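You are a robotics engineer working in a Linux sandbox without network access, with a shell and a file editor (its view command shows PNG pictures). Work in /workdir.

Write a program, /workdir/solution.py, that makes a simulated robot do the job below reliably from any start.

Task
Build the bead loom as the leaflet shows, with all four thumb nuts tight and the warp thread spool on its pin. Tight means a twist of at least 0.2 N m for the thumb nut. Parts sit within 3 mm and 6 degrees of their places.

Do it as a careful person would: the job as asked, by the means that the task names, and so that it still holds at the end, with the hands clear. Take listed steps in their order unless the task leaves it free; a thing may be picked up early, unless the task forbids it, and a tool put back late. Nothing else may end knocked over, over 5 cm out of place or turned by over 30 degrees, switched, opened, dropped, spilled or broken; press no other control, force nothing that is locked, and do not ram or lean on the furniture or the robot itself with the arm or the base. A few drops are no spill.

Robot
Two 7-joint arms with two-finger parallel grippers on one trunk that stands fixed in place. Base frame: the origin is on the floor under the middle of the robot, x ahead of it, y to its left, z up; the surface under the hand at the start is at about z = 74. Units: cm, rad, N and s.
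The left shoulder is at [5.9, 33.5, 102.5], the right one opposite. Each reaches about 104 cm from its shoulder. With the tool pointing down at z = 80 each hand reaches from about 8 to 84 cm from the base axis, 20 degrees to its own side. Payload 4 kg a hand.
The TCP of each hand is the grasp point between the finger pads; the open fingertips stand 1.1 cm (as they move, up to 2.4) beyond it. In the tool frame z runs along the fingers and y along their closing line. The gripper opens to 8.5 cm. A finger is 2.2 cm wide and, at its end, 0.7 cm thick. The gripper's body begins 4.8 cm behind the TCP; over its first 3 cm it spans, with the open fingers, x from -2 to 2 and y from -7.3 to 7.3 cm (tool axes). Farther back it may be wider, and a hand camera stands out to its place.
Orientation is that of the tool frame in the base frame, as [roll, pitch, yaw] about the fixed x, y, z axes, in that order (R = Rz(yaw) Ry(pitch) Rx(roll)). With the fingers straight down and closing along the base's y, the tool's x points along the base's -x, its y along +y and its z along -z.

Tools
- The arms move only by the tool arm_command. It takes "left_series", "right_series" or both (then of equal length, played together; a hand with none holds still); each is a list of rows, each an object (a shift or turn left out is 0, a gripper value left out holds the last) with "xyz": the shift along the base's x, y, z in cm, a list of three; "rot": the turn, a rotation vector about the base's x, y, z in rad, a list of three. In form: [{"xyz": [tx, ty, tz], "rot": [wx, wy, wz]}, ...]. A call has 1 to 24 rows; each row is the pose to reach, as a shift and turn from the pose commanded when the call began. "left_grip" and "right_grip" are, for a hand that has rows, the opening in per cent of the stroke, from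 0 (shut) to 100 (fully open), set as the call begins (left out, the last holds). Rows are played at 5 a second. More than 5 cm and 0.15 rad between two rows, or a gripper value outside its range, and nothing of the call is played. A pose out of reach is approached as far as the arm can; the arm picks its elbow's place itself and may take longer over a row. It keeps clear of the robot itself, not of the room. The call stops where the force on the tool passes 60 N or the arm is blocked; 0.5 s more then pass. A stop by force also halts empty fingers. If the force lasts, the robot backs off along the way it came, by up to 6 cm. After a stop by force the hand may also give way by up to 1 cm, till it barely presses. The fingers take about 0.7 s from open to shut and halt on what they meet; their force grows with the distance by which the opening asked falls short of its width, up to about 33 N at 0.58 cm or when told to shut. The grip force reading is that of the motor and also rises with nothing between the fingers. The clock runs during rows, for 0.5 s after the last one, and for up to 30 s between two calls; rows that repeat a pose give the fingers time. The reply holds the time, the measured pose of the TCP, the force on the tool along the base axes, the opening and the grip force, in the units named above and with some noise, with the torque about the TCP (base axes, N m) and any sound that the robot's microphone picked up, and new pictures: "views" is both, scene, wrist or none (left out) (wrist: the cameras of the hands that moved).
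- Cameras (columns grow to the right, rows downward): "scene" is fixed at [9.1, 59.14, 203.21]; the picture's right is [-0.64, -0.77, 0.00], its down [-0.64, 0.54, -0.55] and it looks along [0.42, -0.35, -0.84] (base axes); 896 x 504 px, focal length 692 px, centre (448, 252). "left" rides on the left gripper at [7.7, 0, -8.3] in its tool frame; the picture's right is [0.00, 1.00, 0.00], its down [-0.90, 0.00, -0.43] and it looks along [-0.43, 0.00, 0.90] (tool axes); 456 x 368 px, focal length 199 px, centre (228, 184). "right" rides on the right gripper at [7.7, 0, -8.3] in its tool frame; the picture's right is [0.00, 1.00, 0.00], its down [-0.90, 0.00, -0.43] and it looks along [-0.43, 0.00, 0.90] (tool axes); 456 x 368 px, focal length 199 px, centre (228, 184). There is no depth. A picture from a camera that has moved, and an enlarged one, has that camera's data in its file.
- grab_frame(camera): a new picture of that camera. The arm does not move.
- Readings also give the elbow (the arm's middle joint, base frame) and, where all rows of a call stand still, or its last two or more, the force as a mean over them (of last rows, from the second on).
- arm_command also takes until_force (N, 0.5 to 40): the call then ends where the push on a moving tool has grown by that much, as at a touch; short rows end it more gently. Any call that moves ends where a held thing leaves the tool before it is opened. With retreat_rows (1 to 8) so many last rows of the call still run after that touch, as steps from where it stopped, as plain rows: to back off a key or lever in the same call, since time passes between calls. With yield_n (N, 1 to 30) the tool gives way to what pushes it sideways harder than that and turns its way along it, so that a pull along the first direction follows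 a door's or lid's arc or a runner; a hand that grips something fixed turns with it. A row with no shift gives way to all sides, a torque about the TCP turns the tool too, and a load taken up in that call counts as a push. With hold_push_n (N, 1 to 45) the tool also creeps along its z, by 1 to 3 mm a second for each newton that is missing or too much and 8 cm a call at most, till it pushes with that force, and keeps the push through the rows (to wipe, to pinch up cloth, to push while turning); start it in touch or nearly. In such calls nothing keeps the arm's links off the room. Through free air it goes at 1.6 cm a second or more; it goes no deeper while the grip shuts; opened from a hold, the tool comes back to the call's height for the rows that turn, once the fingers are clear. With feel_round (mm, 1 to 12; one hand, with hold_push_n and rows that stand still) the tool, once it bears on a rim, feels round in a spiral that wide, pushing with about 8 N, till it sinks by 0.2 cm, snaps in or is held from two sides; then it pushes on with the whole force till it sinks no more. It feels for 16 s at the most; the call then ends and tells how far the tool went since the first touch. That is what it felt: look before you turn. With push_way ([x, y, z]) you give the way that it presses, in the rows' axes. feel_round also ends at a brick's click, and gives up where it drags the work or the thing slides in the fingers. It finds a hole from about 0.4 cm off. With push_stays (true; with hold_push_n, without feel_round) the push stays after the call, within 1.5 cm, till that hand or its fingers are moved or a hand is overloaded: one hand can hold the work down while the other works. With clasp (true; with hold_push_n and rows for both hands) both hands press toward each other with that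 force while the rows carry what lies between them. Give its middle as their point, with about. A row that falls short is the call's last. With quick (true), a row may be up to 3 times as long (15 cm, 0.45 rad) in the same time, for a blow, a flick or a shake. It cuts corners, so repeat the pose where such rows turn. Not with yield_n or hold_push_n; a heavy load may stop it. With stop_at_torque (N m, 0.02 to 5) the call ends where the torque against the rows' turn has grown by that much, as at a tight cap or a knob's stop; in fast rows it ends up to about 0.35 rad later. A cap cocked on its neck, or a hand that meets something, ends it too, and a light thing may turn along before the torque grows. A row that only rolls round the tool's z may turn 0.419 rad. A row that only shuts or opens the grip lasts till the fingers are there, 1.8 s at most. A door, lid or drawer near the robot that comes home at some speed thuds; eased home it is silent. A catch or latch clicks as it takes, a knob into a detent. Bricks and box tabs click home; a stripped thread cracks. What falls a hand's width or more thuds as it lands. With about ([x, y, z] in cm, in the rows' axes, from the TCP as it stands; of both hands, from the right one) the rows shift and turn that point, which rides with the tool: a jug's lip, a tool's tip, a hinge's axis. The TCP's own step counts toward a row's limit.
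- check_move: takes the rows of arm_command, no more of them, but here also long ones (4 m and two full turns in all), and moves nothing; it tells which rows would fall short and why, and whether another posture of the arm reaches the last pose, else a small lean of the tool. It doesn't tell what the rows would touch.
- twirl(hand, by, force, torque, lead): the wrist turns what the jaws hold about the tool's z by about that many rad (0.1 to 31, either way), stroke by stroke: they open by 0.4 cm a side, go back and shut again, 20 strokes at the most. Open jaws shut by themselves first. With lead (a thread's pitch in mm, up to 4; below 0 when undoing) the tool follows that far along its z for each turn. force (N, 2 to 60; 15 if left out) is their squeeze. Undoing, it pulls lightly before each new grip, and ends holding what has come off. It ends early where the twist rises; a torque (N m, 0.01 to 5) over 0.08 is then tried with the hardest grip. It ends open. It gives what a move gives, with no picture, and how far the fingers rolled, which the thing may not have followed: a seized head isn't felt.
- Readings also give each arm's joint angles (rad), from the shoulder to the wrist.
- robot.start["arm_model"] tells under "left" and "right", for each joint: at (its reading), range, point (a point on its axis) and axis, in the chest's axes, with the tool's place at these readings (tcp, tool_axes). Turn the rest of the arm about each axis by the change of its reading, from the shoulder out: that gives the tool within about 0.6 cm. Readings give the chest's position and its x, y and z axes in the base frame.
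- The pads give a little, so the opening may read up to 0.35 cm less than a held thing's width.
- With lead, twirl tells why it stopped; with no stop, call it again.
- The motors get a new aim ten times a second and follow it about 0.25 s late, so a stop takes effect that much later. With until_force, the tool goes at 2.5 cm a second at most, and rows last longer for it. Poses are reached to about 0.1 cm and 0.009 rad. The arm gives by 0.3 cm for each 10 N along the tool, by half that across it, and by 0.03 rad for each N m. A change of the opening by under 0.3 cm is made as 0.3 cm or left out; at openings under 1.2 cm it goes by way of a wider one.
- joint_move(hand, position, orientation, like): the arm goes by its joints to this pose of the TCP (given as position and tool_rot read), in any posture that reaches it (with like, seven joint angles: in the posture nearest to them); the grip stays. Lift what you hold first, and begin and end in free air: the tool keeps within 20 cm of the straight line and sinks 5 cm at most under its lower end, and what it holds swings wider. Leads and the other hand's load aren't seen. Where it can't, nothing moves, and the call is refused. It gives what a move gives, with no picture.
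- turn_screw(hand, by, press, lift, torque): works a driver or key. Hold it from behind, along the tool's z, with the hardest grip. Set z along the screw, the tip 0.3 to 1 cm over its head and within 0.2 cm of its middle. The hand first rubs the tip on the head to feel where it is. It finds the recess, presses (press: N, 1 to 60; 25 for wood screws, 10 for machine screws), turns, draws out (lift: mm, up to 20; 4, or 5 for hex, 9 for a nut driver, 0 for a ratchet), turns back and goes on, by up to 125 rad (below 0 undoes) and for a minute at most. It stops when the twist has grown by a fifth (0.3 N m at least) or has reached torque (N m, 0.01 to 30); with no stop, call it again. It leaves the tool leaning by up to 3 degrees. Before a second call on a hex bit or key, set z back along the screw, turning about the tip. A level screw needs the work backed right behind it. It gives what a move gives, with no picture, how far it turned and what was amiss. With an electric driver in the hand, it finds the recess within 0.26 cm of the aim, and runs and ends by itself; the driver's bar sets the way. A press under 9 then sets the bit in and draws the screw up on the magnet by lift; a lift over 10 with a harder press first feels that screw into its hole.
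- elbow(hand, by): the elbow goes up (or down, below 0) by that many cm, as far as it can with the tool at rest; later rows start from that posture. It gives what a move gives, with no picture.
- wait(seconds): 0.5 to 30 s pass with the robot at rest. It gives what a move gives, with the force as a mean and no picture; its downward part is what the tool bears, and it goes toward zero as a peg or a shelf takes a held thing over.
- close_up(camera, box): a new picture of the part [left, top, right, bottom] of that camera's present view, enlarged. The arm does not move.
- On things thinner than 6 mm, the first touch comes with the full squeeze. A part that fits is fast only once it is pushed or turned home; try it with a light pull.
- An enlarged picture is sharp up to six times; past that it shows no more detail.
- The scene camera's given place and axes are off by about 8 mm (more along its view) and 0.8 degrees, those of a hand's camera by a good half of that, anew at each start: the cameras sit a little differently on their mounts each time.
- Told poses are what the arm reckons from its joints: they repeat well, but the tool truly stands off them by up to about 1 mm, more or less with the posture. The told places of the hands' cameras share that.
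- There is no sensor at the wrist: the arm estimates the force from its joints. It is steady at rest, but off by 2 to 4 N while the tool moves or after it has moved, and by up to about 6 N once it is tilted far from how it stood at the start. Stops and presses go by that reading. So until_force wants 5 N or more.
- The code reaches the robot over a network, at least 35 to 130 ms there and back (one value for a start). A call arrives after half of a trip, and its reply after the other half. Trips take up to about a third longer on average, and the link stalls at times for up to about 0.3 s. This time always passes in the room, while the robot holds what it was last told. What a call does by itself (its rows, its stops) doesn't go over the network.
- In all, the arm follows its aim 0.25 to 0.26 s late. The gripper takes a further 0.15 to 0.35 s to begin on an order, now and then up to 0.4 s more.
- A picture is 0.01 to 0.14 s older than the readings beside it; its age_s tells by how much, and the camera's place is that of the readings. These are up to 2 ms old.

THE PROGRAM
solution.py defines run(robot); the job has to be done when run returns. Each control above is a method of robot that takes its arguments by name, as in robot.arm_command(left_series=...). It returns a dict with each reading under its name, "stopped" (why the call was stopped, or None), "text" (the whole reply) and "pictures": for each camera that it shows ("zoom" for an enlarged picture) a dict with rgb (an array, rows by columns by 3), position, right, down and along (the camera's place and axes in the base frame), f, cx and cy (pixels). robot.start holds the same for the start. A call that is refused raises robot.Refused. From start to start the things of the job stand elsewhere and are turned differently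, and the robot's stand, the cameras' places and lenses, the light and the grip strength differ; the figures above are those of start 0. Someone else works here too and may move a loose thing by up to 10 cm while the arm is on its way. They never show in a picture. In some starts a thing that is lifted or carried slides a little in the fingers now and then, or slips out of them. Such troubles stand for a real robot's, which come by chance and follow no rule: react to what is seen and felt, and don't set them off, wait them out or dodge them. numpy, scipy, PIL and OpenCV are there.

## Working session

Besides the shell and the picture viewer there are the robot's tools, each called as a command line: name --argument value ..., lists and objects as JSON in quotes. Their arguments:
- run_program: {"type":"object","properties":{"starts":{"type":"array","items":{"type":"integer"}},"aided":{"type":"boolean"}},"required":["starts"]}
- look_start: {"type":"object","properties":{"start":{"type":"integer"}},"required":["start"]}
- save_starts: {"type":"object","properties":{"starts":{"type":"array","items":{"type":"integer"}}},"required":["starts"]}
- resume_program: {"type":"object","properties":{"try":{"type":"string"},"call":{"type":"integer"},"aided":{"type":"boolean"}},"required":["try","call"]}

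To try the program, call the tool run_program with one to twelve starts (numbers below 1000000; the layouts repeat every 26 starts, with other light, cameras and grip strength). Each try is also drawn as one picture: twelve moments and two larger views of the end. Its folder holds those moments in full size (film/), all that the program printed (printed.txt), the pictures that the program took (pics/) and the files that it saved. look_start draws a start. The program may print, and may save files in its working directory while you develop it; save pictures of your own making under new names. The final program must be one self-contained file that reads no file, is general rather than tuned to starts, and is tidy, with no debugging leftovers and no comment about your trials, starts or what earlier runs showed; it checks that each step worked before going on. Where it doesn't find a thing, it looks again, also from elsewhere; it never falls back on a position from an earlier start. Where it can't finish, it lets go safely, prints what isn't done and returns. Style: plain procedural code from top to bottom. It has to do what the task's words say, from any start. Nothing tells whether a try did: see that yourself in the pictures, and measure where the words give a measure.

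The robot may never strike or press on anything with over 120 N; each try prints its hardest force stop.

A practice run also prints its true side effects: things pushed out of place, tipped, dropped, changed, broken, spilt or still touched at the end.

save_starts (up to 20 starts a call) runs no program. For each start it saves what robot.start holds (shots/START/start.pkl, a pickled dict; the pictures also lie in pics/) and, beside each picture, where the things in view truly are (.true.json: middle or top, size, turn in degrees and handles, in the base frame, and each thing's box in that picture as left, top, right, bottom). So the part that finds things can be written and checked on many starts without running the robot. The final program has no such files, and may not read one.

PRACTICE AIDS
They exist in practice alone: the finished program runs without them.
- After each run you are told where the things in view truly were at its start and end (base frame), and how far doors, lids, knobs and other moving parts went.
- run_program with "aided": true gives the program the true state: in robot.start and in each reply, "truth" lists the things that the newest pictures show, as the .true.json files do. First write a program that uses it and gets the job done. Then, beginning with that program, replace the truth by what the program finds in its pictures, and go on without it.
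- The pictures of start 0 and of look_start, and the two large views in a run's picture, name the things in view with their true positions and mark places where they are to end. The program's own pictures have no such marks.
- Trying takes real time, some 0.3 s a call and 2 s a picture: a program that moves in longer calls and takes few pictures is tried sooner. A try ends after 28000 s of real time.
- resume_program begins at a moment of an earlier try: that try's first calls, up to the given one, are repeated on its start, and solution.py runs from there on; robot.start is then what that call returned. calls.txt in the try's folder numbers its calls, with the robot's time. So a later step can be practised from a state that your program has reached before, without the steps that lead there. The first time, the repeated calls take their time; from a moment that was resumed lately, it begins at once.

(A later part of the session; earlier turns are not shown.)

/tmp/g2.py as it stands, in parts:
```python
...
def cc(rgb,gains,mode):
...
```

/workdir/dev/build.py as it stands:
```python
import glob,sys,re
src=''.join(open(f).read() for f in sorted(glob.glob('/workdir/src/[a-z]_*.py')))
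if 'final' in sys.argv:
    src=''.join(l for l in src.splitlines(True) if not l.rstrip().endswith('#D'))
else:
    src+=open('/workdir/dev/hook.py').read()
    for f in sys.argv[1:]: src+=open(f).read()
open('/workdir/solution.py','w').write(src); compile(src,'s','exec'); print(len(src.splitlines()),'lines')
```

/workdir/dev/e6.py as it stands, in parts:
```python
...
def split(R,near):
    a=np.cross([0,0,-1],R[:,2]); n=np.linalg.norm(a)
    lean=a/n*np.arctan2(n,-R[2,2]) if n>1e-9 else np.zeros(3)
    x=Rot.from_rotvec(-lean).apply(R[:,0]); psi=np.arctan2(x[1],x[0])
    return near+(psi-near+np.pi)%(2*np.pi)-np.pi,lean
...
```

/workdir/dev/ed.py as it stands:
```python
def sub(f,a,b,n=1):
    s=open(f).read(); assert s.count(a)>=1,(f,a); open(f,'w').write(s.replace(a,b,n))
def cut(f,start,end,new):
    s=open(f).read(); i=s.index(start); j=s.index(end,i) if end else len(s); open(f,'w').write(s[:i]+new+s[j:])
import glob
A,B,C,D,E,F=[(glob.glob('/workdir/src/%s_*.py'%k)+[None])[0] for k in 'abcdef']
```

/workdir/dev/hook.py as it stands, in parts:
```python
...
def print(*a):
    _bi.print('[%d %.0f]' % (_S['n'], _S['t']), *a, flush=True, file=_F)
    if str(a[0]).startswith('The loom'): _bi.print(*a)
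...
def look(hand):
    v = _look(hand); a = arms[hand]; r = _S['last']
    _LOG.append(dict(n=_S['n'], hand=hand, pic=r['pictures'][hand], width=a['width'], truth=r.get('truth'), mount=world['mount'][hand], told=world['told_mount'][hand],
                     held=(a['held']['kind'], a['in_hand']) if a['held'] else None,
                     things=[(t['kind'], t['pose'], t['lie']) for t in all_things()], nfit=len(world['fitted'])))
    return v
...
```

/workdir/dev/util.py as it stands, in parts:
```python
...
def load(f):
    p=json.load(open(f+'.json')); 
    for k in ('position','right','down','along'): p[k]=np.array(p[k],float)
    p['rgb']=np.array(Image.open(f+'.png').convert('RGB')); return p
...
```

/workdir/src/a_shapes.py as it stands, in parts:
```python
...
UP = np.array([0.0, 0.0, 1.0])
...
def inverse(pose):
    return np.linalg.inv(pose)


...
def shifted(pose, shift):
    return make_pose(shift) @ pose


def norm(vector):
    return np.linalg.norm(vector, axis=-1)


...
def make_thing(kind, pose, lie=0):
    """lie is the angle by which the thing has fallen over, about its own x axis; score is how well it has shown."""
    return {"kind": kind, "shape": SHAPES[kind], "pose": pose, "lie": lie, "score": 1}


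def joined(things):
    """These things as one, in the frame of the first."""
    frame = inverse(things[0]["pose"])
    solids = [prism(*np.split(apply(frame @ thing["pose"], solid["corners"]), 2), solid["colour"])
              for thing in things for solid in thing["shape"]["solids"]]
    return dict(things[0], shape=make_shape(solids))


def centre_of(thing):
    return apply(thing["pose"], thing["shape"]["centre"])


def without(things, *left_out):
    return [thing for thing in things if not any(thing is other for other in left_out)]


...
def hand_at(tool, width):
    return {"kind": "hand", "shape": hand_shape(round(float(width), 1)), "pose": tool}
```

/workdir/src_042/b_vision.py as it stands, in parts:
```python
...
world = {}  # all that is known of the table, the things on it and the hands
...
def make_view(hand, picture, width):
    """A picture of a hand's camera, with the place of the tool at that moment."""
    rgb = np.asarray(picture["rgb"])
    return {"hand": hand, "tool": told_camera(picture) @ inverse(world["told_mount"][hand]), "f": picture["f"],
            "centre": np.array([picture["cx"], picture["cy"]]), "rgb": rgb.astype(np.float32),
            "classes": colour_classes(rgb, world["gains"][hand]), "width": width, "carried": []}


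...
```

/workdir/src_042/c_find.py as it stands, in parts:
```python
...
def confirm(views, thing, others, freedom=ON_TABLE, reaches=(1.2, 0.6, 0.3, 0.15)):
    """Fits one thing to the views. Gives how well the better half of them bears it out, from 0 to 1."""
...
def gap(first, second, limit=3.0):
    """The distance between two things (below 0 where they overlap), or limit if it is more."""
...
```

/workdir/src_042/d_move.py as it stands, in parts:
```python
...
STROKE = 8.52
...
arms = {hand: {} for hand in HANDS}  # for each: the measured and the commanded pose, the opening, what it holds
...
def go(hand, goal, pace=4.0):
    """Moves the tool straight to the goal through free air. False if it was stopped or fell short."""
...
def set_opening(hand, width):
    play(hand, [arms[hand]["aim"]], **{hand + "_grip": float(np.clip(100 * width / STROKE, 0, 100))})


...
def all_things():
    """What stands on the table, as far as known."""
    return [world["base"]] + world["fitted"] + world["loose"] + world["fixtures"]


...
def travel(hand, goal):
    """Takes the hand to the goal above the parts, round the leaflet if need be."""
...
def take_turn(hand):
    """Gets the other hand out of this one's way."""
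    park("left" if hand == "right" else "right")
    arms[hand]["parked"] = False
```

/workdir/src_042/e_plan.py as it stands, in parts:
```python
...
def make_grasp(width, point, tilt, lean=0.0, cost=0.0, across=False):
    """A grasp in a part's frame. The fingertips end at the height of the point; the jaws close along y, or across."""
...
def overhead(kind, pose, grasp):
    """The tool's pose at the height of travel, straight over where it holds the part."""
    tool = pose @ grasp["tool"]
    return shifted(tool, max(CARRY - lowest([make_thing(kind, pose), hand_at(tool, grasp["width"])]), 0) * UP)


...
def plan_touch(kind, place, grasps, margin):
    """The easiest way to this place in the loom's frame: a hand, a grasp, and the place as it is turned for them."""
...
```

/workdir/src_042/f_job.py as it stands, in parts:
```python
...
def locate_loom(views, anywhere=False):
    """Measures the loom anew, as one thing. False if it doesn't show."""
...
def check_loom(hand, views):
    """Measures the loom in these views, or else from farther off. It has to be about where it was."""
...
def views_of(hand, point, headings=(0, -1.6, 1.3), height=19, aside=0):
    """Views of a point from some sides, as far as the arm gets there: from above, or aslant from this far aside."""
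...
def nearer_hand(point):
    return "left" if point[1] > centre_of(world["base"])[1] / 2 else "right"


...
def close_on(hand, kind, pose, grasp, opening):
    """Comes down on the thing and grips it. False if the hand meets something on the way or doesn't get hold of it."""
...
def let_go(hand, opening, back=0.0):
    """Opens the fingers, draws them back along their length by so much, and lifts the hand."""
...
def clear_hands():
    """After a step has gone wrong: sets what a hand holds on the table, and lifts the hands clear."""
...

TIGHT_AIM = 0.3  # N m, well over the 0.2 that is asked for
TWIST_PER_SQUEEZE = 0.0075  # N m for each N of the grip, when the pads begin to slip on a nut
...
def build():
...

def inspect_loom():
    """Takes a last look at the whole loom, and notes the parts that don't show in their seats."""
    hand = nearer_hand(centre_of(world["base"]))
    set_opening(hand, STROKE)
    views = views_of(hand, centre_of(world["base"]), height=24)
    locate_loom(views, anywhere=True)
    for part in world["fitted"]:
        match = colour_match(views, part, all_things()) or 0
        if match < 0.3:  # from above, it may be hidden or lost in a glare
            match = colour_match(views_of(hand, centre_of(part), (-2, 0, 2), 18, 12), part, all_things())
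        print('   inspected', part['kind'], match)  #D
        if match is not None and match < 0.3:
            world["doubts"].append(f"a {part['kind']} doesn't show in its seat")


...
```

```bash
cd /workdir && grep -n -A28 "^def confirm" src/c_find.py; grep -n -A22 "^def gap" src/*.py; cat dev/replay.py
```

```text
121:def confirm(views, thing, others, freedom=ON_TABLE, reaches=(1.2, 0.6, 0.3, 0.15)):
122-    """Fits one thing to the views. Gives how well the better half of them bears it out, from 0 to 1."""
123-    views, thing["score"] = best_views(views, thing), 0
124-    if not views:
125-        return 0
126-    fit(views, [thing], freedom, others, reaches)
127-    scores = thing["support"] * np.sqrt([colour_match([view], thing, others) or 0 for view in views])
128-    thing["score"] = np.mean(sorted(scores)[len(scores) // 2:])
129-    return thing["score"]
130-
131-
132-def find_loom(views, loom, known, count):
133-    """The base with all that is on it, at one of so many likeliest places and the right way round; or None."""
134-    poses = likely_poses(colour_shares(views, known, 1.5), "base", 0, count)
135-    poses += [pose @ make_pose(SHAPES["base"]["centre"] * (2, 0, 0), np.pi * UP) for pose in poses]
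136-    guesses = [dict(loom, pose=pose) for pose in poses]
137-    guesses = [guess for guess in guesses if confirm(views, guess, known, reaches=(2.0, 1.2, 0.6, 0.3)) > 0.25]
138-    return max(guesses, key=lambda guess: guess["score"] * colour_match(views, guess, known), default=None)
139-
140-
141-def most_plausible(guesses, known):
142-    """The best of those guesses that show well enough and don't overlap a known thing, or None."""
143-    guesses = [guess for guess in guesses
144-               if guess["score"] > LEAST_SCORE[guess["kind"]] and all(gap(guess, thing) > -0.3 for thing in known)]
145-    return max(guesses, key=lambda guess: guess["score"], default=None)
146-
147-
148-def find_part(views, kind, known, lies):
149-    """A part of this kind that rests on the table at one of these angles and isn't known yet, or None."""
src/c_find.py:343:def gap(first, second, limit=3.0):
src/c_find.py-344-    """The distance between two things (below 0 where they overlap), or limit if it is more."""
src/c_find.py-345-    if norm(centre_of(first) - centre_of(second)) > first["shape"]["radius"] + second["shape"]["radius"] + limit:
src/c_find.py-346-        return limit
src/c_find.py-347-    least = limit
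src/c_find.py-348-    for one, other in ((first, second), (second, first)):
src/c_find.py-349-        points = np.vstack([one["shape"]["edges"][:, :3], [solid["centre"] for solid in one["shape"]["solids"]]])
src/c_find.py-350-        points = apply(inverse(other["pose"]) @ one["pose"], points)
src/c_find.py-351-        points = points[norm(points - other["shape"]["centre"]) < other["shape"]["radius"] + limit]
src/c_find.py-352-        for solid in other["shape"]["solids"] if len(points) else ():
src/c_find.py-353-            near = points[norm(points - solid["centre"]) < solid["radius"] + least]
src/c_find.py-354-            if len(near):
src/c_find.py-355-                least = min(least, (near @ solid["normals"].T - solid["offsets"]).max(1).min())
src/c_find.py-356-    return least
src/c_find.py-357-
src/c_find.py-358-
src/c_find.py-359-def calibrate(views, things, reaches):
src/c_find.py-360-    """Fits the things and each camera's place on its hand together."""
src/c_find.py-361-    for hand in HANDS:
src/c_find.py-362-        own = [view for view in views if view["hand"] == hand]
src/c_find.py-363-        if own:
src/c_find.py-364-            fit(own, things, ON_TABLE, reaches=reaches, mount_freedom=(0.6, 0.6, 0.6, 0.012, 0.012, 0.012))
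src/c_find.py-365-
exec(open('/workdir/dev/dv.py').read())
import json,os
def loadpic(f):
    p=json.load(open(f[:-4]+'.json')); p['rgb']=np.array(Image.open(f).convert('RGB')); return p
def survey_of(run):
    P={}
    for h in HANDS:
        fs=sorted(glob.glob('/workdir/runs/%s/pics/*_%s.png'%(run,h)))[:6]
        P[h]=[loadpic(f) for f in fs]
    return P
def ready(P):
    world.update(table=74.0, mount={hand: NOMINAL_MOUNT for hand in HANDS}, top=np.ones(GRID.shape[:2], bool))
    world['gains']={h:colour_cast(P[h]) for h in HANDS}
    print(world['gains'])
    views=[make_view(h,p,8.52) for h in HANDS for p in P[h]]
    return views
def loadsurvey(run):
    S=pickle.load(open('/workdir/runs/%s/survey.pkl'%run,'rb'))
    L=loadlooks(run)
    views=[make_view(h,p,8.52) for h,P in zip(HANDS,S[-2:]) for p in P]
    return views,L
```

```bash
cd /workdir && cat > dev/tol5.py <<'EOF'
import pickle,glob,sys,numpy as np
from scipy.optimize import linprog
np.set_printoptions(precision=1,suppress=True,linewidth=200)
# intervals that the rounded truth allows for each lateral offset
out={k:[] for k in('side','rail','roller','bridge')}
for f in sorted(sum([glob.glob('runs/%s*/looks.pkl'%a) for a in sys.argv[1:]],[])):
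    if '40_start4065' in f: continue
    L,_=pickle.load(open(f,'rb'))
    T=next((l['truth'] for l in L[::-1][:8] if l['truth'] and sum(x['name']=='thumb nut' and x['centre'][2]>81 for x in l['truth'])==4 and len(l['truth'])>=14),None)
    if T is None: continue
    P=lambda n:np.array([x['centre'][:2] for x in T if n in x['name']])
    nuts=P('nut'); c=nuts.mean(0); a0=np.radians([x['yaw'] for x in T if 'base' in x['name']][0])+np.pi
    rng=np.random.default_rng(0); N=200000
    a=a0+rng.uniform(-.0087,.0087,N); cc=c+rng.uniform(-.05,.05,(N,2)); z=np.exp(1j*a); C=cc[:,0]+1j*cc[:,1]; ok=np.ones(N,bool)
    for p in list(nuts)+[P('base')[0]]:
        q=(p[0]+1j*p[1]-c[0]-1j*c[1])*np.exp(-1j*a0); ref=4.5*np.sign(q.real)+4.5j*np.sign(q.imag) if abs(q)>5 else -2.75
        w=C+ref*z; ok&=(abs(w.real-p[0])<.056)&(abs(w.imag-p[1])<.056)
    if ok.sum()<5: print('none',f); continue
    z,C=z[ok],C[ok]; sg=-np.sign(np.sin(a0))
    for k in out:
        for p in P(k):
            q=(p[0]+1j*p[1]+rng.uniform(-.05,.05,len(z))+1j*rng.uniform(-.05,.05,len(z))-C)/z
            q=q-(4.5j*np.sign(q.imag) if k in('side','rail') else {'roller':12.5,'bridge':9.2}[k]*np.sign(q.real))
            out[k].append((10*sg*q.imag.mean(),10*q.imag.std(),10*q.real.mean(),10*q.real.std(),(abs(q)>0.3).mean()))
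for k,v in out.items():
    v=np.array(v); print(k,len(v),'noise %.2f'%v[:,1].mean(),'mean %.2f sd %.2f'%(v[:,0].mean(),v[:,0].std()),'x mean %.2f sd %.2f noise %.2f'%(v[:,2].mean(),v[:,2].std(),v[:,3].mean()),'P>3 %.3f'%v[:,4].mean()); print(np.sort(v[:,0]))
EOF
python3 dev/tol5.py 029 031 032 033 040 043
```

```text
side 118 noise 0.33 mean 0.42 sd 0.51 x mean 0.45 sd 0.53 noise 0.35 P>3 0.000
[-0.7 -0.6 -0.6 -0.6 -0.5 -0.5 -0.5 -0.5 -0.4 -0.4 -0.4 -0.4 -0.3 -0.3 -0.2 -0.1 -0.1 -0.1 -0.1 -0.1 -0.1 -0.  -0.  -0.  -0.  -0.  -0.  -0.   0.   0.   0.   0.   0.   0.1  0.1  0.1  0.1  0.1  0.1
  0.2  0.3  0.3  0.3  0.3  0.3  0.3  0.3  0.3  0.3  0.4  0.4  0.4  0.4  0.4  0.5  0.5  0.5  0.5  0.5  0.5  0.5  0.5  0.5  0.5  0.5  0.5  0.5  0.5  0.5  0.6  0.6  0.6  0.6  0.6  0.6  0.6  0.7  0.7
  0.7  0.7  0.7  0.7  0.8  0.8  0.8  0.9  0.9  0.9  0.9  0.9  0.9  0.9  0.9  0.9  0.9  0.9  1.   1.   1.   1.   1.   1.   1.   1.   1.   1.   1.   1.   1.1  1.1  1.1  1.1  1.1  1.2  1.2  1.2  1.3
  1.4]
rail 118 noise 0.33 mean 0.37 sd 0.50 x mean 0.28 sd 0.62 noise 0.35 P>3 0.000
[-1.2 -0.9 -0.6 -0.5 -0.5 -0.5 -0.5 -0.5 -0.4 -0.4 -0.4 -0.4 -0.4 -0.4 -0.2 -0.2 -0.1 -0.1 -0.1 -0.1 -0.1 -0.1 -0.1 -0.1 -0.  -0.  -0.  -0.  -0.  -0.   0.   0.   0.   0.   0.   0.   0.   0.1  0.1
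  0.1  0.2  0.2  0.2  0.3  0.3  0.3  0.3  0.3  0.3  0.3  0.3  0.4  0.4  0.4  0.4  0.4  0.4  0.4  0.4  0.4  0.4  0.5  0.5  0.5  0.5  0.5  0.5  0.5  0.5  0.5  0.5  0.5  0.5  0.5  0.5  0.5  0.6  0.6
  0.6  0.6  0.6  0.6  0.6  0.6  0.7  0.7  0.7  0.7  0.8  0.8  0.8  0.9  0.9  0.9  0.9  0.9  0.9  0.9  0.9  0.9  0.9  1.   1.   1.   1.   1.   1.   1.   1.1  1.1  1.1  1.1  1.1  1.1  1.1  1.1  1.1
  1.2]
roller 118 noise 0.45 mean 1.01 sd 1.29 x mean 0.53 sd 0.71 noise 0.33 P>3 0.079
[-2.4 -2.3 -2.  -2.  -2.  -1.7 -1.2 -1.1 -1.  -1.  -1.  -0.9 -0.9 -0.8 -0.8 -0.7 -0.5 -0.5 -0.4 -0.4 -0.3 -0.2 -0.1 -0.1 -0.1  0.   0.1  0.2  0.3  0.3  0.3  0.3  0.3  0.4  0.5  0.5  0.6  0.6  0.6
  0.6  0.6  0.6  0.7  0.7  0.8  0.9  0.9  0.9  0.9  0.9  1.   1.   1.   1.1  1.1  1.1  1.2  1.2  1.2  1.2  1.2  1.3  1.3  1.3  1.3  1.4  1.4  1.4  1.4  1.4  1.5  1.5  1.6  1.6  1.6  1.6  1.7  1.7
  1.7  1.7  1.8  1.8  1.8  1.9  1.9  2.   2.   2.   2.   2.   2.   2.   2.1  2.1  2.2  2.3  2.3  2.3  2.3  2.4  2.4  2.4  2.5  2.5  2.6  2.6  2.6  2.6  2.6  2.6  2.7  2.7  2.7  2.8  2.8  3.   3.
  3.2]
bridge 118 noise 0.40 mean 0.74 sd 0.94 x mean 0.49 sd 0.67 noise 0.33 P>3 0.010
[-2.1 -1.4 -1.2 -1.  -1.  -0.9 -0.9 -0.8 -0.8 -0.5 -0.5 -0.5 -0.5 -0.5 -0.5 -0.4 -0.4 -0.3 -0.3 -0.3 -0.2 -0.2 -0.1 -0.   0.   0.   0.   0.1  0.2  0.2  0.2  0.2  0.2  0.3  0.3  0.3  0.3  0.3  0.4
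  0.4  0.4  0.4  0.5  0.5  0.5  0.5  0.5  0.5  0.5  0.5  0.6  0.6  0.6  0.6  0.7  0.7  0.7  0.7  0.8  0.8  0.8  0.8  0.9  0.9  0.9  1.   1.   1.   1.   1.   1.1  1.1  1.1  1.1  1.1  1.2  1.2  1.2
  1.2  1.3  1.3  1.3  1.4  1.4  1.4  1.4  1.4  1.4  1.5  1.5  1.5  1.5  1.5  1.6  1.6  1.6  1.6  1.6  1.7  1.7  1.7  1.8  1.8  1.8  1.8  1.9  1.9  1.9  2.   2.1  2.1  2.1  2.2  2.2  2.3  2.4  2.4
  3. ]
```

```bash
cd /workdir && cat dev/dv.py; grep -n -A12 "^def best_views" src/c_find.py; cat > dev/offs.py <<'EOF'
exec(open('/workdir/dev/dv.py').read())
import sys
res=[]
for f in sorted(sum([glob.glob('runs/%s*/looks.pkl'%a) for a in sys.argv[1:]],[])):
    if '40_start4065' in f: continue
    run=f.split('/')[1]; L,gains=pickle.load(open(f,'rb'))
    E=[l for l in L if l['nfit']==13][:3]
    if len(E)<2: continue
    h=E[0]['hand']; world.update(table=74.0,gains=gains,mount={h:E[0]['mount']},told_mount={h:E[0]['told']})
    views=[make_view(h,l['pic'],l['width']) for l in E]
    things=[make_thing(k,p,lie) for k,p,lie in E[-1]['things']]
    T=E[-1]['truth']; P=lambda n:np.array([x['centre'][:2] for x in T if n in x['name']])
    if len(P('nut'))<4 or len(P('roller'))<2 or len(P('bridge'))<2 or len(P('base'))<1: continue
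    loom=joined(things[:14]); confirm(views,loom,things[14:],reaches=(0.6,0.3,0.15))
    sh=loom['pose']@inverse(things[0]['pose'])
    for t in things[:14]: t['pose']=sh@t['pose']
    base=things[0]['pose']; sg=np.sign(base[0,1])
    fixed=joined([t for t in things[:14] if t['kind'] in('base','nut')]); confirm(views,fixed,[t for t in things if t['kind'] not in('base','nut')],reaches=(0.3,0.15))
    c=P('nut').mean(0); ax=base[:2,1]*sg
    for t in things[:14]:
        if t['kind'] in('roller','bridge'):
            p=dict(t); s=confirm(views,p,without(things,t),(0.3,0.1,0,0,0,0.01),(0.5,0.3,0.15))
            tr=P(t['kind']); tr=tr[norm(tr-t['pose'][:2,3]).argmin()]
            res.append((t['kind']=='roller',10*(tr-c)@ax,10*sg*(inverse(base)@p['pose'])[1,3],10*sg*(inverse(fixed['pose'])@p['pose'])[1,3],s,10*p['spread'][0]))
res=np.array(res); np.set_printoptions(precision=2,suppress=True,linewidth=200)
for k in (1,0):
    r=res[res[:,0]==k]; print(k,len(r),'score',r[:,4].mean(),r[:,4].min(),'spread',r[:,5].mean())
    for j in (2,3): print('  ',np.polyfit(r[:,1],r[:,j],1),'bias %.2f sd %.2f'%((r[:,j]-r[:,1]).mean(),(r[:,j]-r[:,1]).std()),'max %.1f'%abs(r[:,j]-r[:,1]).max())
r=res[res[:,0]==1]; print(r[r[:,1].argsort()][-20:,1:])
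EOF
time python3 dev/offs.py 032 033 040 043
```

```text
import pickle,glob,sys,time
from PIL import Image
for f in sorted(glob.glob('/workdir/src/[a-c]_*.py')): exec(compile(open(f).read(),f,'exec'))
NOMINAL_MOUNT = make_pose((7.68, 0, -8.285), (0, -0.4452, 0)) @ make_pose(turn=(0, 0, np.pi / 2))
world['told_mount']={h:NOMINAL_MOUNT for h in HANDS}
np.set_printoptions(precision=3,suppress=True,linewidth=170)
KIND={'loom base':'base','loom side':'side','loom top rail':'rail','warp roller':'roller','spring bridge':'bridge','warp thread spool':'spool','thumb nut':'nut'}
def true_thing(t):
    k=KIND[t['name']]; y=np.radians(t['yaw']); c=np.array(t['centre'],float); c[2]=t['foot_top_z'][0]
    if k in('roller','bridge'): y+=np.pi/2
    if k=='roller': c[2]+=1.3
    if k=='base':
        y+=np.pi; c[:2]+=2.85*np.array([np.cos(y),np.sin(y)])
    return make_thing(k,make_pose(c,(0,0,y)))
def loadlog(f):
    L,T=pickle.load(open(f,'rb'))
    world['gains']={h:colour_cast([p for p in L if p['hand']==h and p['tag']=='survey']) for h in HANDS}
    world['mount']={h:NOMINAL_MOUNT.copy() for h in HANDS}; world['table']=74.0; world['top']=np.ones(GRID.shape[:2],bool)
    V=[dict(make_view(p['hand'],p,p['width']),tag=p['tag']) for p in L]
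    return V,[true_thing(t) for t in T if t['name'] in KIND]
PAL=np.array([[128,128,128],[0,200,200],[255,230,0],[120,60,20],[255,0,80],[0,0,0]],np.uint8)
def draw(view,things,others=(),k=1,reach=.15):
    im=cv2.resize(view['rgb'].astype(np.uint8),None,fx=k,fy=k,interpolation=cv2.INTER_CUBIC)
    for t in things:
        l=outline(view,t,list(things)+list(others)); f=match_edges(view,l,reach)
        for p,g,s in zip(l['pixels'],f,l['scale']):
            u,v=(p*k).astype(int); im[max(v-(k>1),0):v+1,max(u-(k>1),0):u+1]=(0,255,0) if abs(g)<1+.1*s else (255,0,255)
    return im
def show(ims,cols=4,out='/tmp/a.png'):
    ims=list(ims); ims+=[ims[0]*0]*(-len(ims)%cols)
    Image.fromarray(np.vstack([np.hstack(ims[i:i+cols]) for i in range(0,len(ims),cols)])).save(out)
def off(a,b):
    d=inverse(b['pose'])@a['pose']; return np.r_[d[:3,3],np.degrees(turn_of(d))]

def loadlooks(run):
    L,g=pickle.load(open('/workdir/runs/%s/looks.pkl'%run,'rb'))
    world['gains']=g; world['table']=74.0; world['top']=np.ones(GRID.shape[:2],bool)
    world['mount']={h:NOMINAL_MOUNT.copy() for h in HANDS}
    for l in L: world['mount'][l['hand']]=l['mount']; world['told_mount'][l['hand']]=l.get('told',NOMINAL_MOUNT)
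    for l in L:
        v=l['view']=make_view(l['hand'],l['pic'],l['width'])
        if l['held']: v['carried']=[make_thing(l['held'][0],v['tool']@l['held'][1])]
        l['T']=[make_thing(*t) for t in l['things']]
    return L

def loadcase(f):
    c=pickle.load(open(f,'rb'))
    world.update(gains=c['gains'],table=74.0,mount=c['mount'],top=(GRID[...,0]>38)&(GRID[...,0]<100)&(abs(GRID[...,1])<65))
    c['views']=[make_view(l['hand'],l['pic'],l['width']) for l in c['looks']]; c['T']=[make_thing(*t) for t in c['things']]
    return c
112:def best_views(views, thing, count=4):
113-    """The views that show the thing from nearest by and most of it."""
114-    def worth(view):
115-        local = apply(inverse(camera_of(view)) @ thing["pose"], thing["shape"]["edges"][::20, :3])
116-        return np.mean((in_picture(view, to_pixels(view, local), 4) & (local[:, 2] > 2)) / norm(local))
117-
118-    return sorted(views, key=worth, reverse=True)[:count]
119-
120-
121-def confirm(views, thing, others, freedom=ON_TABLE, reaches=(1.2, 0.6, 0.3, 0.15)):
122-    """Fits one thing to the views. Gives how well the better half of them bears it out, from 0 to 1."""
123-    views, thing["score"] = best_views(views, thing), 0
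124-    if not views:
1 74 score 0.9237858368505913 0.8545850066934404 spread 0.2783578908804447
   [ 0.82 -0.19] bias -0.37 sd 0.42 max 1.3
   [0.88 0.02] bias -0.11 sd 0.42 max 1.2
0 74 score 0.5735278162934332 0.3797221673960801 spread 0.4760251586150626
   [0.27 0.06] bias -0.50 sd 1.34 max 3.8
   [0.37 0.25] bias -0.24 sd 1.33 max 3.5
[[1.92 0.98 1.3  0.89 0.31]
 [1.92 1.24 1.74 0.95 0.25]
 [1.99 1.65 1.98 0.91 0.24]
 [2.08 1.65 2.02 0.94 0.22]
 [2.11 1.43 1.56 0.89 0.31]
 [2.12 1.5  2.16 0.95 0.28]
 [2.13 1.44 1.66 0.95 0.29]
 [2.13 1.26 1.64 0.94 0.3 ]
 [2.14 2.41 2.52 0.89 0.25]
 [2.14 1.78 2.22 0.93 0.26]
 [2.16 1.43 1.67 0.92 0.3 ]
 [2.25 0.94 1.45 0.95 0.26]
 [2.3  1.14 1.51 0.88 0.27]
 [2.48 1.79 2.52 0.92 0.27]
 [2.54 2.01 2.35 0.93 0.27]
 [2.66 1.79 2.02 0.9  0.28]
 [2.68 1.58 2.23 0.94 0.24]
 [2.78 2.07 2.51 0.94 0.25]
 [3.15 2.42 2.64 0.87 0.29]
 [3.25 2.15 2.72 0.91 0.31]]
real	0m36.154s
user	0m34.571s
sys	0m1.420s
```

```bash
cd /workdir && cat > /tmp/e3.py <<'EOF'
exec(open('/workdir/dev/ed.py').read())
sub(F, '''TIGHT_AIM = 0.3 ''', '''MOST_CREEP = 0.18  # how far a roller may stay off the loom's middle, well within the 0.3 that is allowed

TIGHT_AIM = 0.3 ''')
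sub(F, '''def inspect_loom():
    """Takes a last look at the whole loom, and notes the parts that don't show in their seats."""
    hand = nearer_hand(centre_of(world["base"]))
    set_opening(hand, STROKE)
    views = views_of(hand, centre_of(world["base"]), height=24)
    locate_loom(views, anywhere=True)
''', '''def view_loom():
    """Measures the whole loom from above. Gives the hand that looked, and its views."""
    hand = nearer_hand(centre_of(world["base"]))
    set_opening(hand, STROKE)
    views = views_of(hand, centre_of(world["base"]), height=24)
    locate_loom(views, anywhere=True)
    return hand, views


def creep_of(roller, views):
    """How far a fitted roller lies off the loom's middle, as measured against the base and the nuts."""
    firm = [world["base"]] + [part for part in world["fitted"] if part["kind"] == "nut"]
    frame, seen = joined(firm), dict(roller)
    confirm(views, frame, without(all_things(), *firm), reaches=(0.3, 0.15))
    confirm(views, seen, without(all_things(), roller), (0.3, 0.1, 0, 0, 0, 0.01), (0.5, 0.3, 0.15))
    print('   creep %.2f %.2f %.2f' % ((inverse(frame["pose"]) @ seen["pose"])[1, 3], frame['score'], seen['score']), roller['seat'][0, 3])  #D
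    return (inverse(frame["pose"]) @ seen["pose"])[1, 3] if min(frame["score"], seen["score"]) > 0.5 else 0


def draw_back(roller, creep):
    """Takes a fitted roller by a knob and draws it along its axle to the loom's middle."""
    grasps = [make_grasp(2.56, (-7.05 - tilt, 0, -0.8), tilt) for tilt in (0, 0.15, 0.3)]
    hand, grasp, place = plan_touch("roller", shifted(roller["seat"], (0, creep, 0)), grasps, 0.5)
    take_turn(hand)
    set_opening(hand, STROKE)
    travel(hand, overhead("roller", world["base"]["pose"] @ place, grasp))
    check_loom(hand, [look(hand)])
    if close_on(hand, "roller", world["base"]["pose"] @ place, grasp, 3.6):
        go(hand, shifted(arms[hand]["aim"], -creep * world["base"]["pose"][:3, 1]), 0.1)
        print('   drawn', hand, grasp['cost'], arms[hand]['force'])  #D
    let_go(hand, 3.6)


def centre_rollers():
    """The rollers have play along their axles, and may creep while the nuts go on. Puts that right."""
    rollers = [part for part in world["fitted"] if part["kind"] == "roller"]
    for tries_left in (3, 2, 1, 0):
        _, views = view_loom()
        creeps = [creep_of(roller, views) for roller in rollers]
        if max(np.abs(creeps)) < MOST_CREEP or not tries_left:
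            break
        try:
            for roller, creep in zip(rollers, creeps):
                if abs(creep) > MOST_CREEP / 2:
                    draw_back(roller, creep)
        except Trouble as trouble:
            print(f"Trying again: {trouble}.")
            clear_hands()
    world["doubts"] += ["a roller lies off its place" for creep in creeps if abs(creep) > 0.3]


def inspect_loom():
    """Takes a last look at the whole loom, and notes the parts that don't show in their seats."""
    hand, views = view_loom()
''')
sub(F, '''        build()
        inspect_loom()''', '''        build()
        centre_rollers()
        inspect_loom()''')
EOF
python3 /tmp/e3.py && python3 dev/build.py && cat > dev/knob.py <<'EOF'
import glob,pickle,sys
for f in sorted(glob.glob('/workdir/src/[a-f]_*.py')): exec(compile(open(f).read(),f,'exec'))
np.set_printoptions(precision=2,suppress=True,linewidth=200)
import builtins
lowest_frame=[]
for f in sorted(sum([glob.glob('runs/%s*/looks.pkl'%a) for a in sys.argv[1:]],[])):
    L,gains=pickle.load(open(f,'rb'))
    E=[l for l in L if l['nfit']==13][:3]
    if len(E)<2: continue
    h=E[0]['hand']; things=[make_thing(k,p,lie) for k,p,lie in E[-1]['things']]
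    world.update(table=74.0,gains=gains,mount={h:E[0]['mount']},told_mount={h:E[0]['told']},base=things[0],fitted=things[1:14],loose=[],fixtures=things[14:])
    views=[make_view(h,l['pic'],l['width']) for l in E]
    out=[]
    for r in [t for t in things if t['kind']=='roller']:
        r['seat']=inverse(things[0]['pose'])@r['pose']
        grasps = [make_grasp(2.56, (-7.05 - tilt, 0, -0.8), tilt) for tilt in (0, 0.15, 0.3)]
        try:
            hand,grasp,place=plan_touch('roller',r['seat'],grasps,0.5)
            cl=[]
            for c in (-0.28,0.28):
                tool=things[0]['pose']@shifted(place,(0,c,0))@grasp['tool']
                cl.append(min(gap(hand_at(shifted(tool,z*UP),w),t) for t in without(things,r) for z in (0,2,4) for w in (2.5,3.6)))
            out.append((hand,round(grasp['cost'],2),round(float(min(cl)),2)))
        except Trouble as e: out.append(str(e))
    print(f[5:19],out,end=''); creep_of(r,views)
EOF
python3 dev/knob.py 033 040 043
```

```text
2124 lines
033_start1029/ [('left', 0.0, 0.23), ('right', 0.0, 0.29)]   creep -0.03 0.87 0.94 -12.5
033_start1039/ [('left', 0.0, 0.23), ('right', 0.0, 0.29)]   creep -0.12 0.86 0.93 -12.500000000000004
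033_start1040/ [('right', 0.0, 0.29), ('left', 0.0, 0.23)]   creep -0.08 0.76 0.91 12.50000000000001
033_start1041/ [('left', 0.0, 0.23), ('left', 0.0, 0.29)]   creep -0.21 0.75 0.91 -12.500000000000002
033_start1042/ [('left', 0.0, 0.23), ('right', 0.0, 0.29)]   creep -0.14 0.80 0.91 -12.499999999999995
033_start1043/ [('left', 0.0, 0.23), ('right', 0.0, 0.29)]   creep -0.24 0.78 0.94 -12.499999999999993
033_start1044/ [('left', 0.0, 0.23), ('left', 0.0, 0.29)]   creep 0.02 0.79 0.90 -12.500000000000009
033_start1045/ [('right', 0.0, 0.29), ('left', 0.0, 0.23)]   creep -0.14 0.77 0.92 12.49999999999999
033_start1046/ [('left', 0.0, 0.23), ('left', 0.0, 0.29)]   creep -0.20 0.79 0.87 -12.499999999999998
033_start1047/ [('right', 0.0, 0.29), ('left', 0.0, 0.23)]   creep -0.13 0.87 0.95 -12.500000000000005
033_start1048/ [('right', 0.0, 0.29), ('left', 0.0, 0.23)]   creep -0.26 0.71 0.90 12.500000000000012
033_start1049/ [('left', 0.0, 0.23), ('right', 0.0, 0.29)]   creep -0.15 0.84 0.93 -12.5
040_start2007/ [('right', 0.0, 0.29), ('left', 0.0, 0.23)]   creep -0.06 0.78 0.95 12.499999999999979
040_start4020/ [('right', 0.0, 0.29), ('left', 0.0, 0.23)]   creep 0.19 0.81 0.94 -12.499999999999996
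040_start4021/ [('right', 0.0, 0.29), ('left', 0.0, 0.23)]   creep -0.21 0.81 0.94 12.499999999999975
040_start4025/ [('right', 0.0, 0.29), ('left', 0.0, 0.23)]   creep 0.13 0.75 0.89 -12.500000000000004
040_start4032/ [('left', 0.0, 0.23), ('right', 0.0, 0.29)]   creep -0.13 0.82 0.94 -12.499999999999995
040_start4060/ [('left', 0.0, 0.23), ('left', 0.0, 0.29)]   creep -0.07 0.77 0.87 -12.499999999999996
040_start4075/ [('right', 0.0, 0.29), ('left', 0.0, 0.23)]   creep -0.09 0.66 0.92 12.499999999999998
040_start4087/ [('right', 0.0, 0.29), ('left', 0.0, 0.23)]   creep -0.18 0.88 0.96 12.499999999999998
040_start4092/ [('right', 0.0, 0.29), ('left', 0.0, 0.23)]   creep -0.03 0.84 0.94 12.5
040_start4094/ [('right', 0.0, 0.29), ('left', 0.0, 0.23)]   creep 0.11 0.62 0.91 12.500000000000005
043_start1011/ [('left', 0.0, 0.29), ('left', 0.0, 0.23)]   creep -0.16 0.76 0.92 12.500000000000016
043_start1026/ [('right', 0.0, 0.29), ('left', 0.0, 0.23)]   creep -0.02 0.83 0.92 12.500000000000002
043_start1037/ [('left', 0.0, 0.23), ('left', 0.0, 0.29)]   creep -0.27 0.77 0.88 -12.500000000000004
043_start122/l [('right', 0.0, 0.29), ('left', 0.0, 0.23)]   creep -0.07 0.80 0.95 12.5
```

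```bash
cd /workdir && cat > /tmp/e4.py <<'EOF'
exec(open('/workdir/dev/ed.py').read())
sub(F, '''    grasps = [make_grasp(2.56, (-7.05 - tilt, 0, -0.8), tilt) for tilt in (0, 0.15, 0.3)]
    hand, grasp, place = plan_touch("roller", shifted(roller["seat"], (0, creep, 0)), grasps, 0.5)
''', '''    by_knob = make_grasp(2.56, (-7.05, 0, -0.8), 0)
    hand, grasp, place = plan_touch("roller", shifted(roller["seat"], (0, creep, 0)), [by_knob], 0.5)
''')
sub(F, '''seen["score"]) > 0.5 else 0''', '''seen["score"]) > 0.45 else 0''')
EOF
python3 /tmp/e4.py && printf '\nMOST_CREEP = 0.11\n' > dev/creep.py && python3 dev/build.py dev/creep.py
```

```text
2126 lines
```

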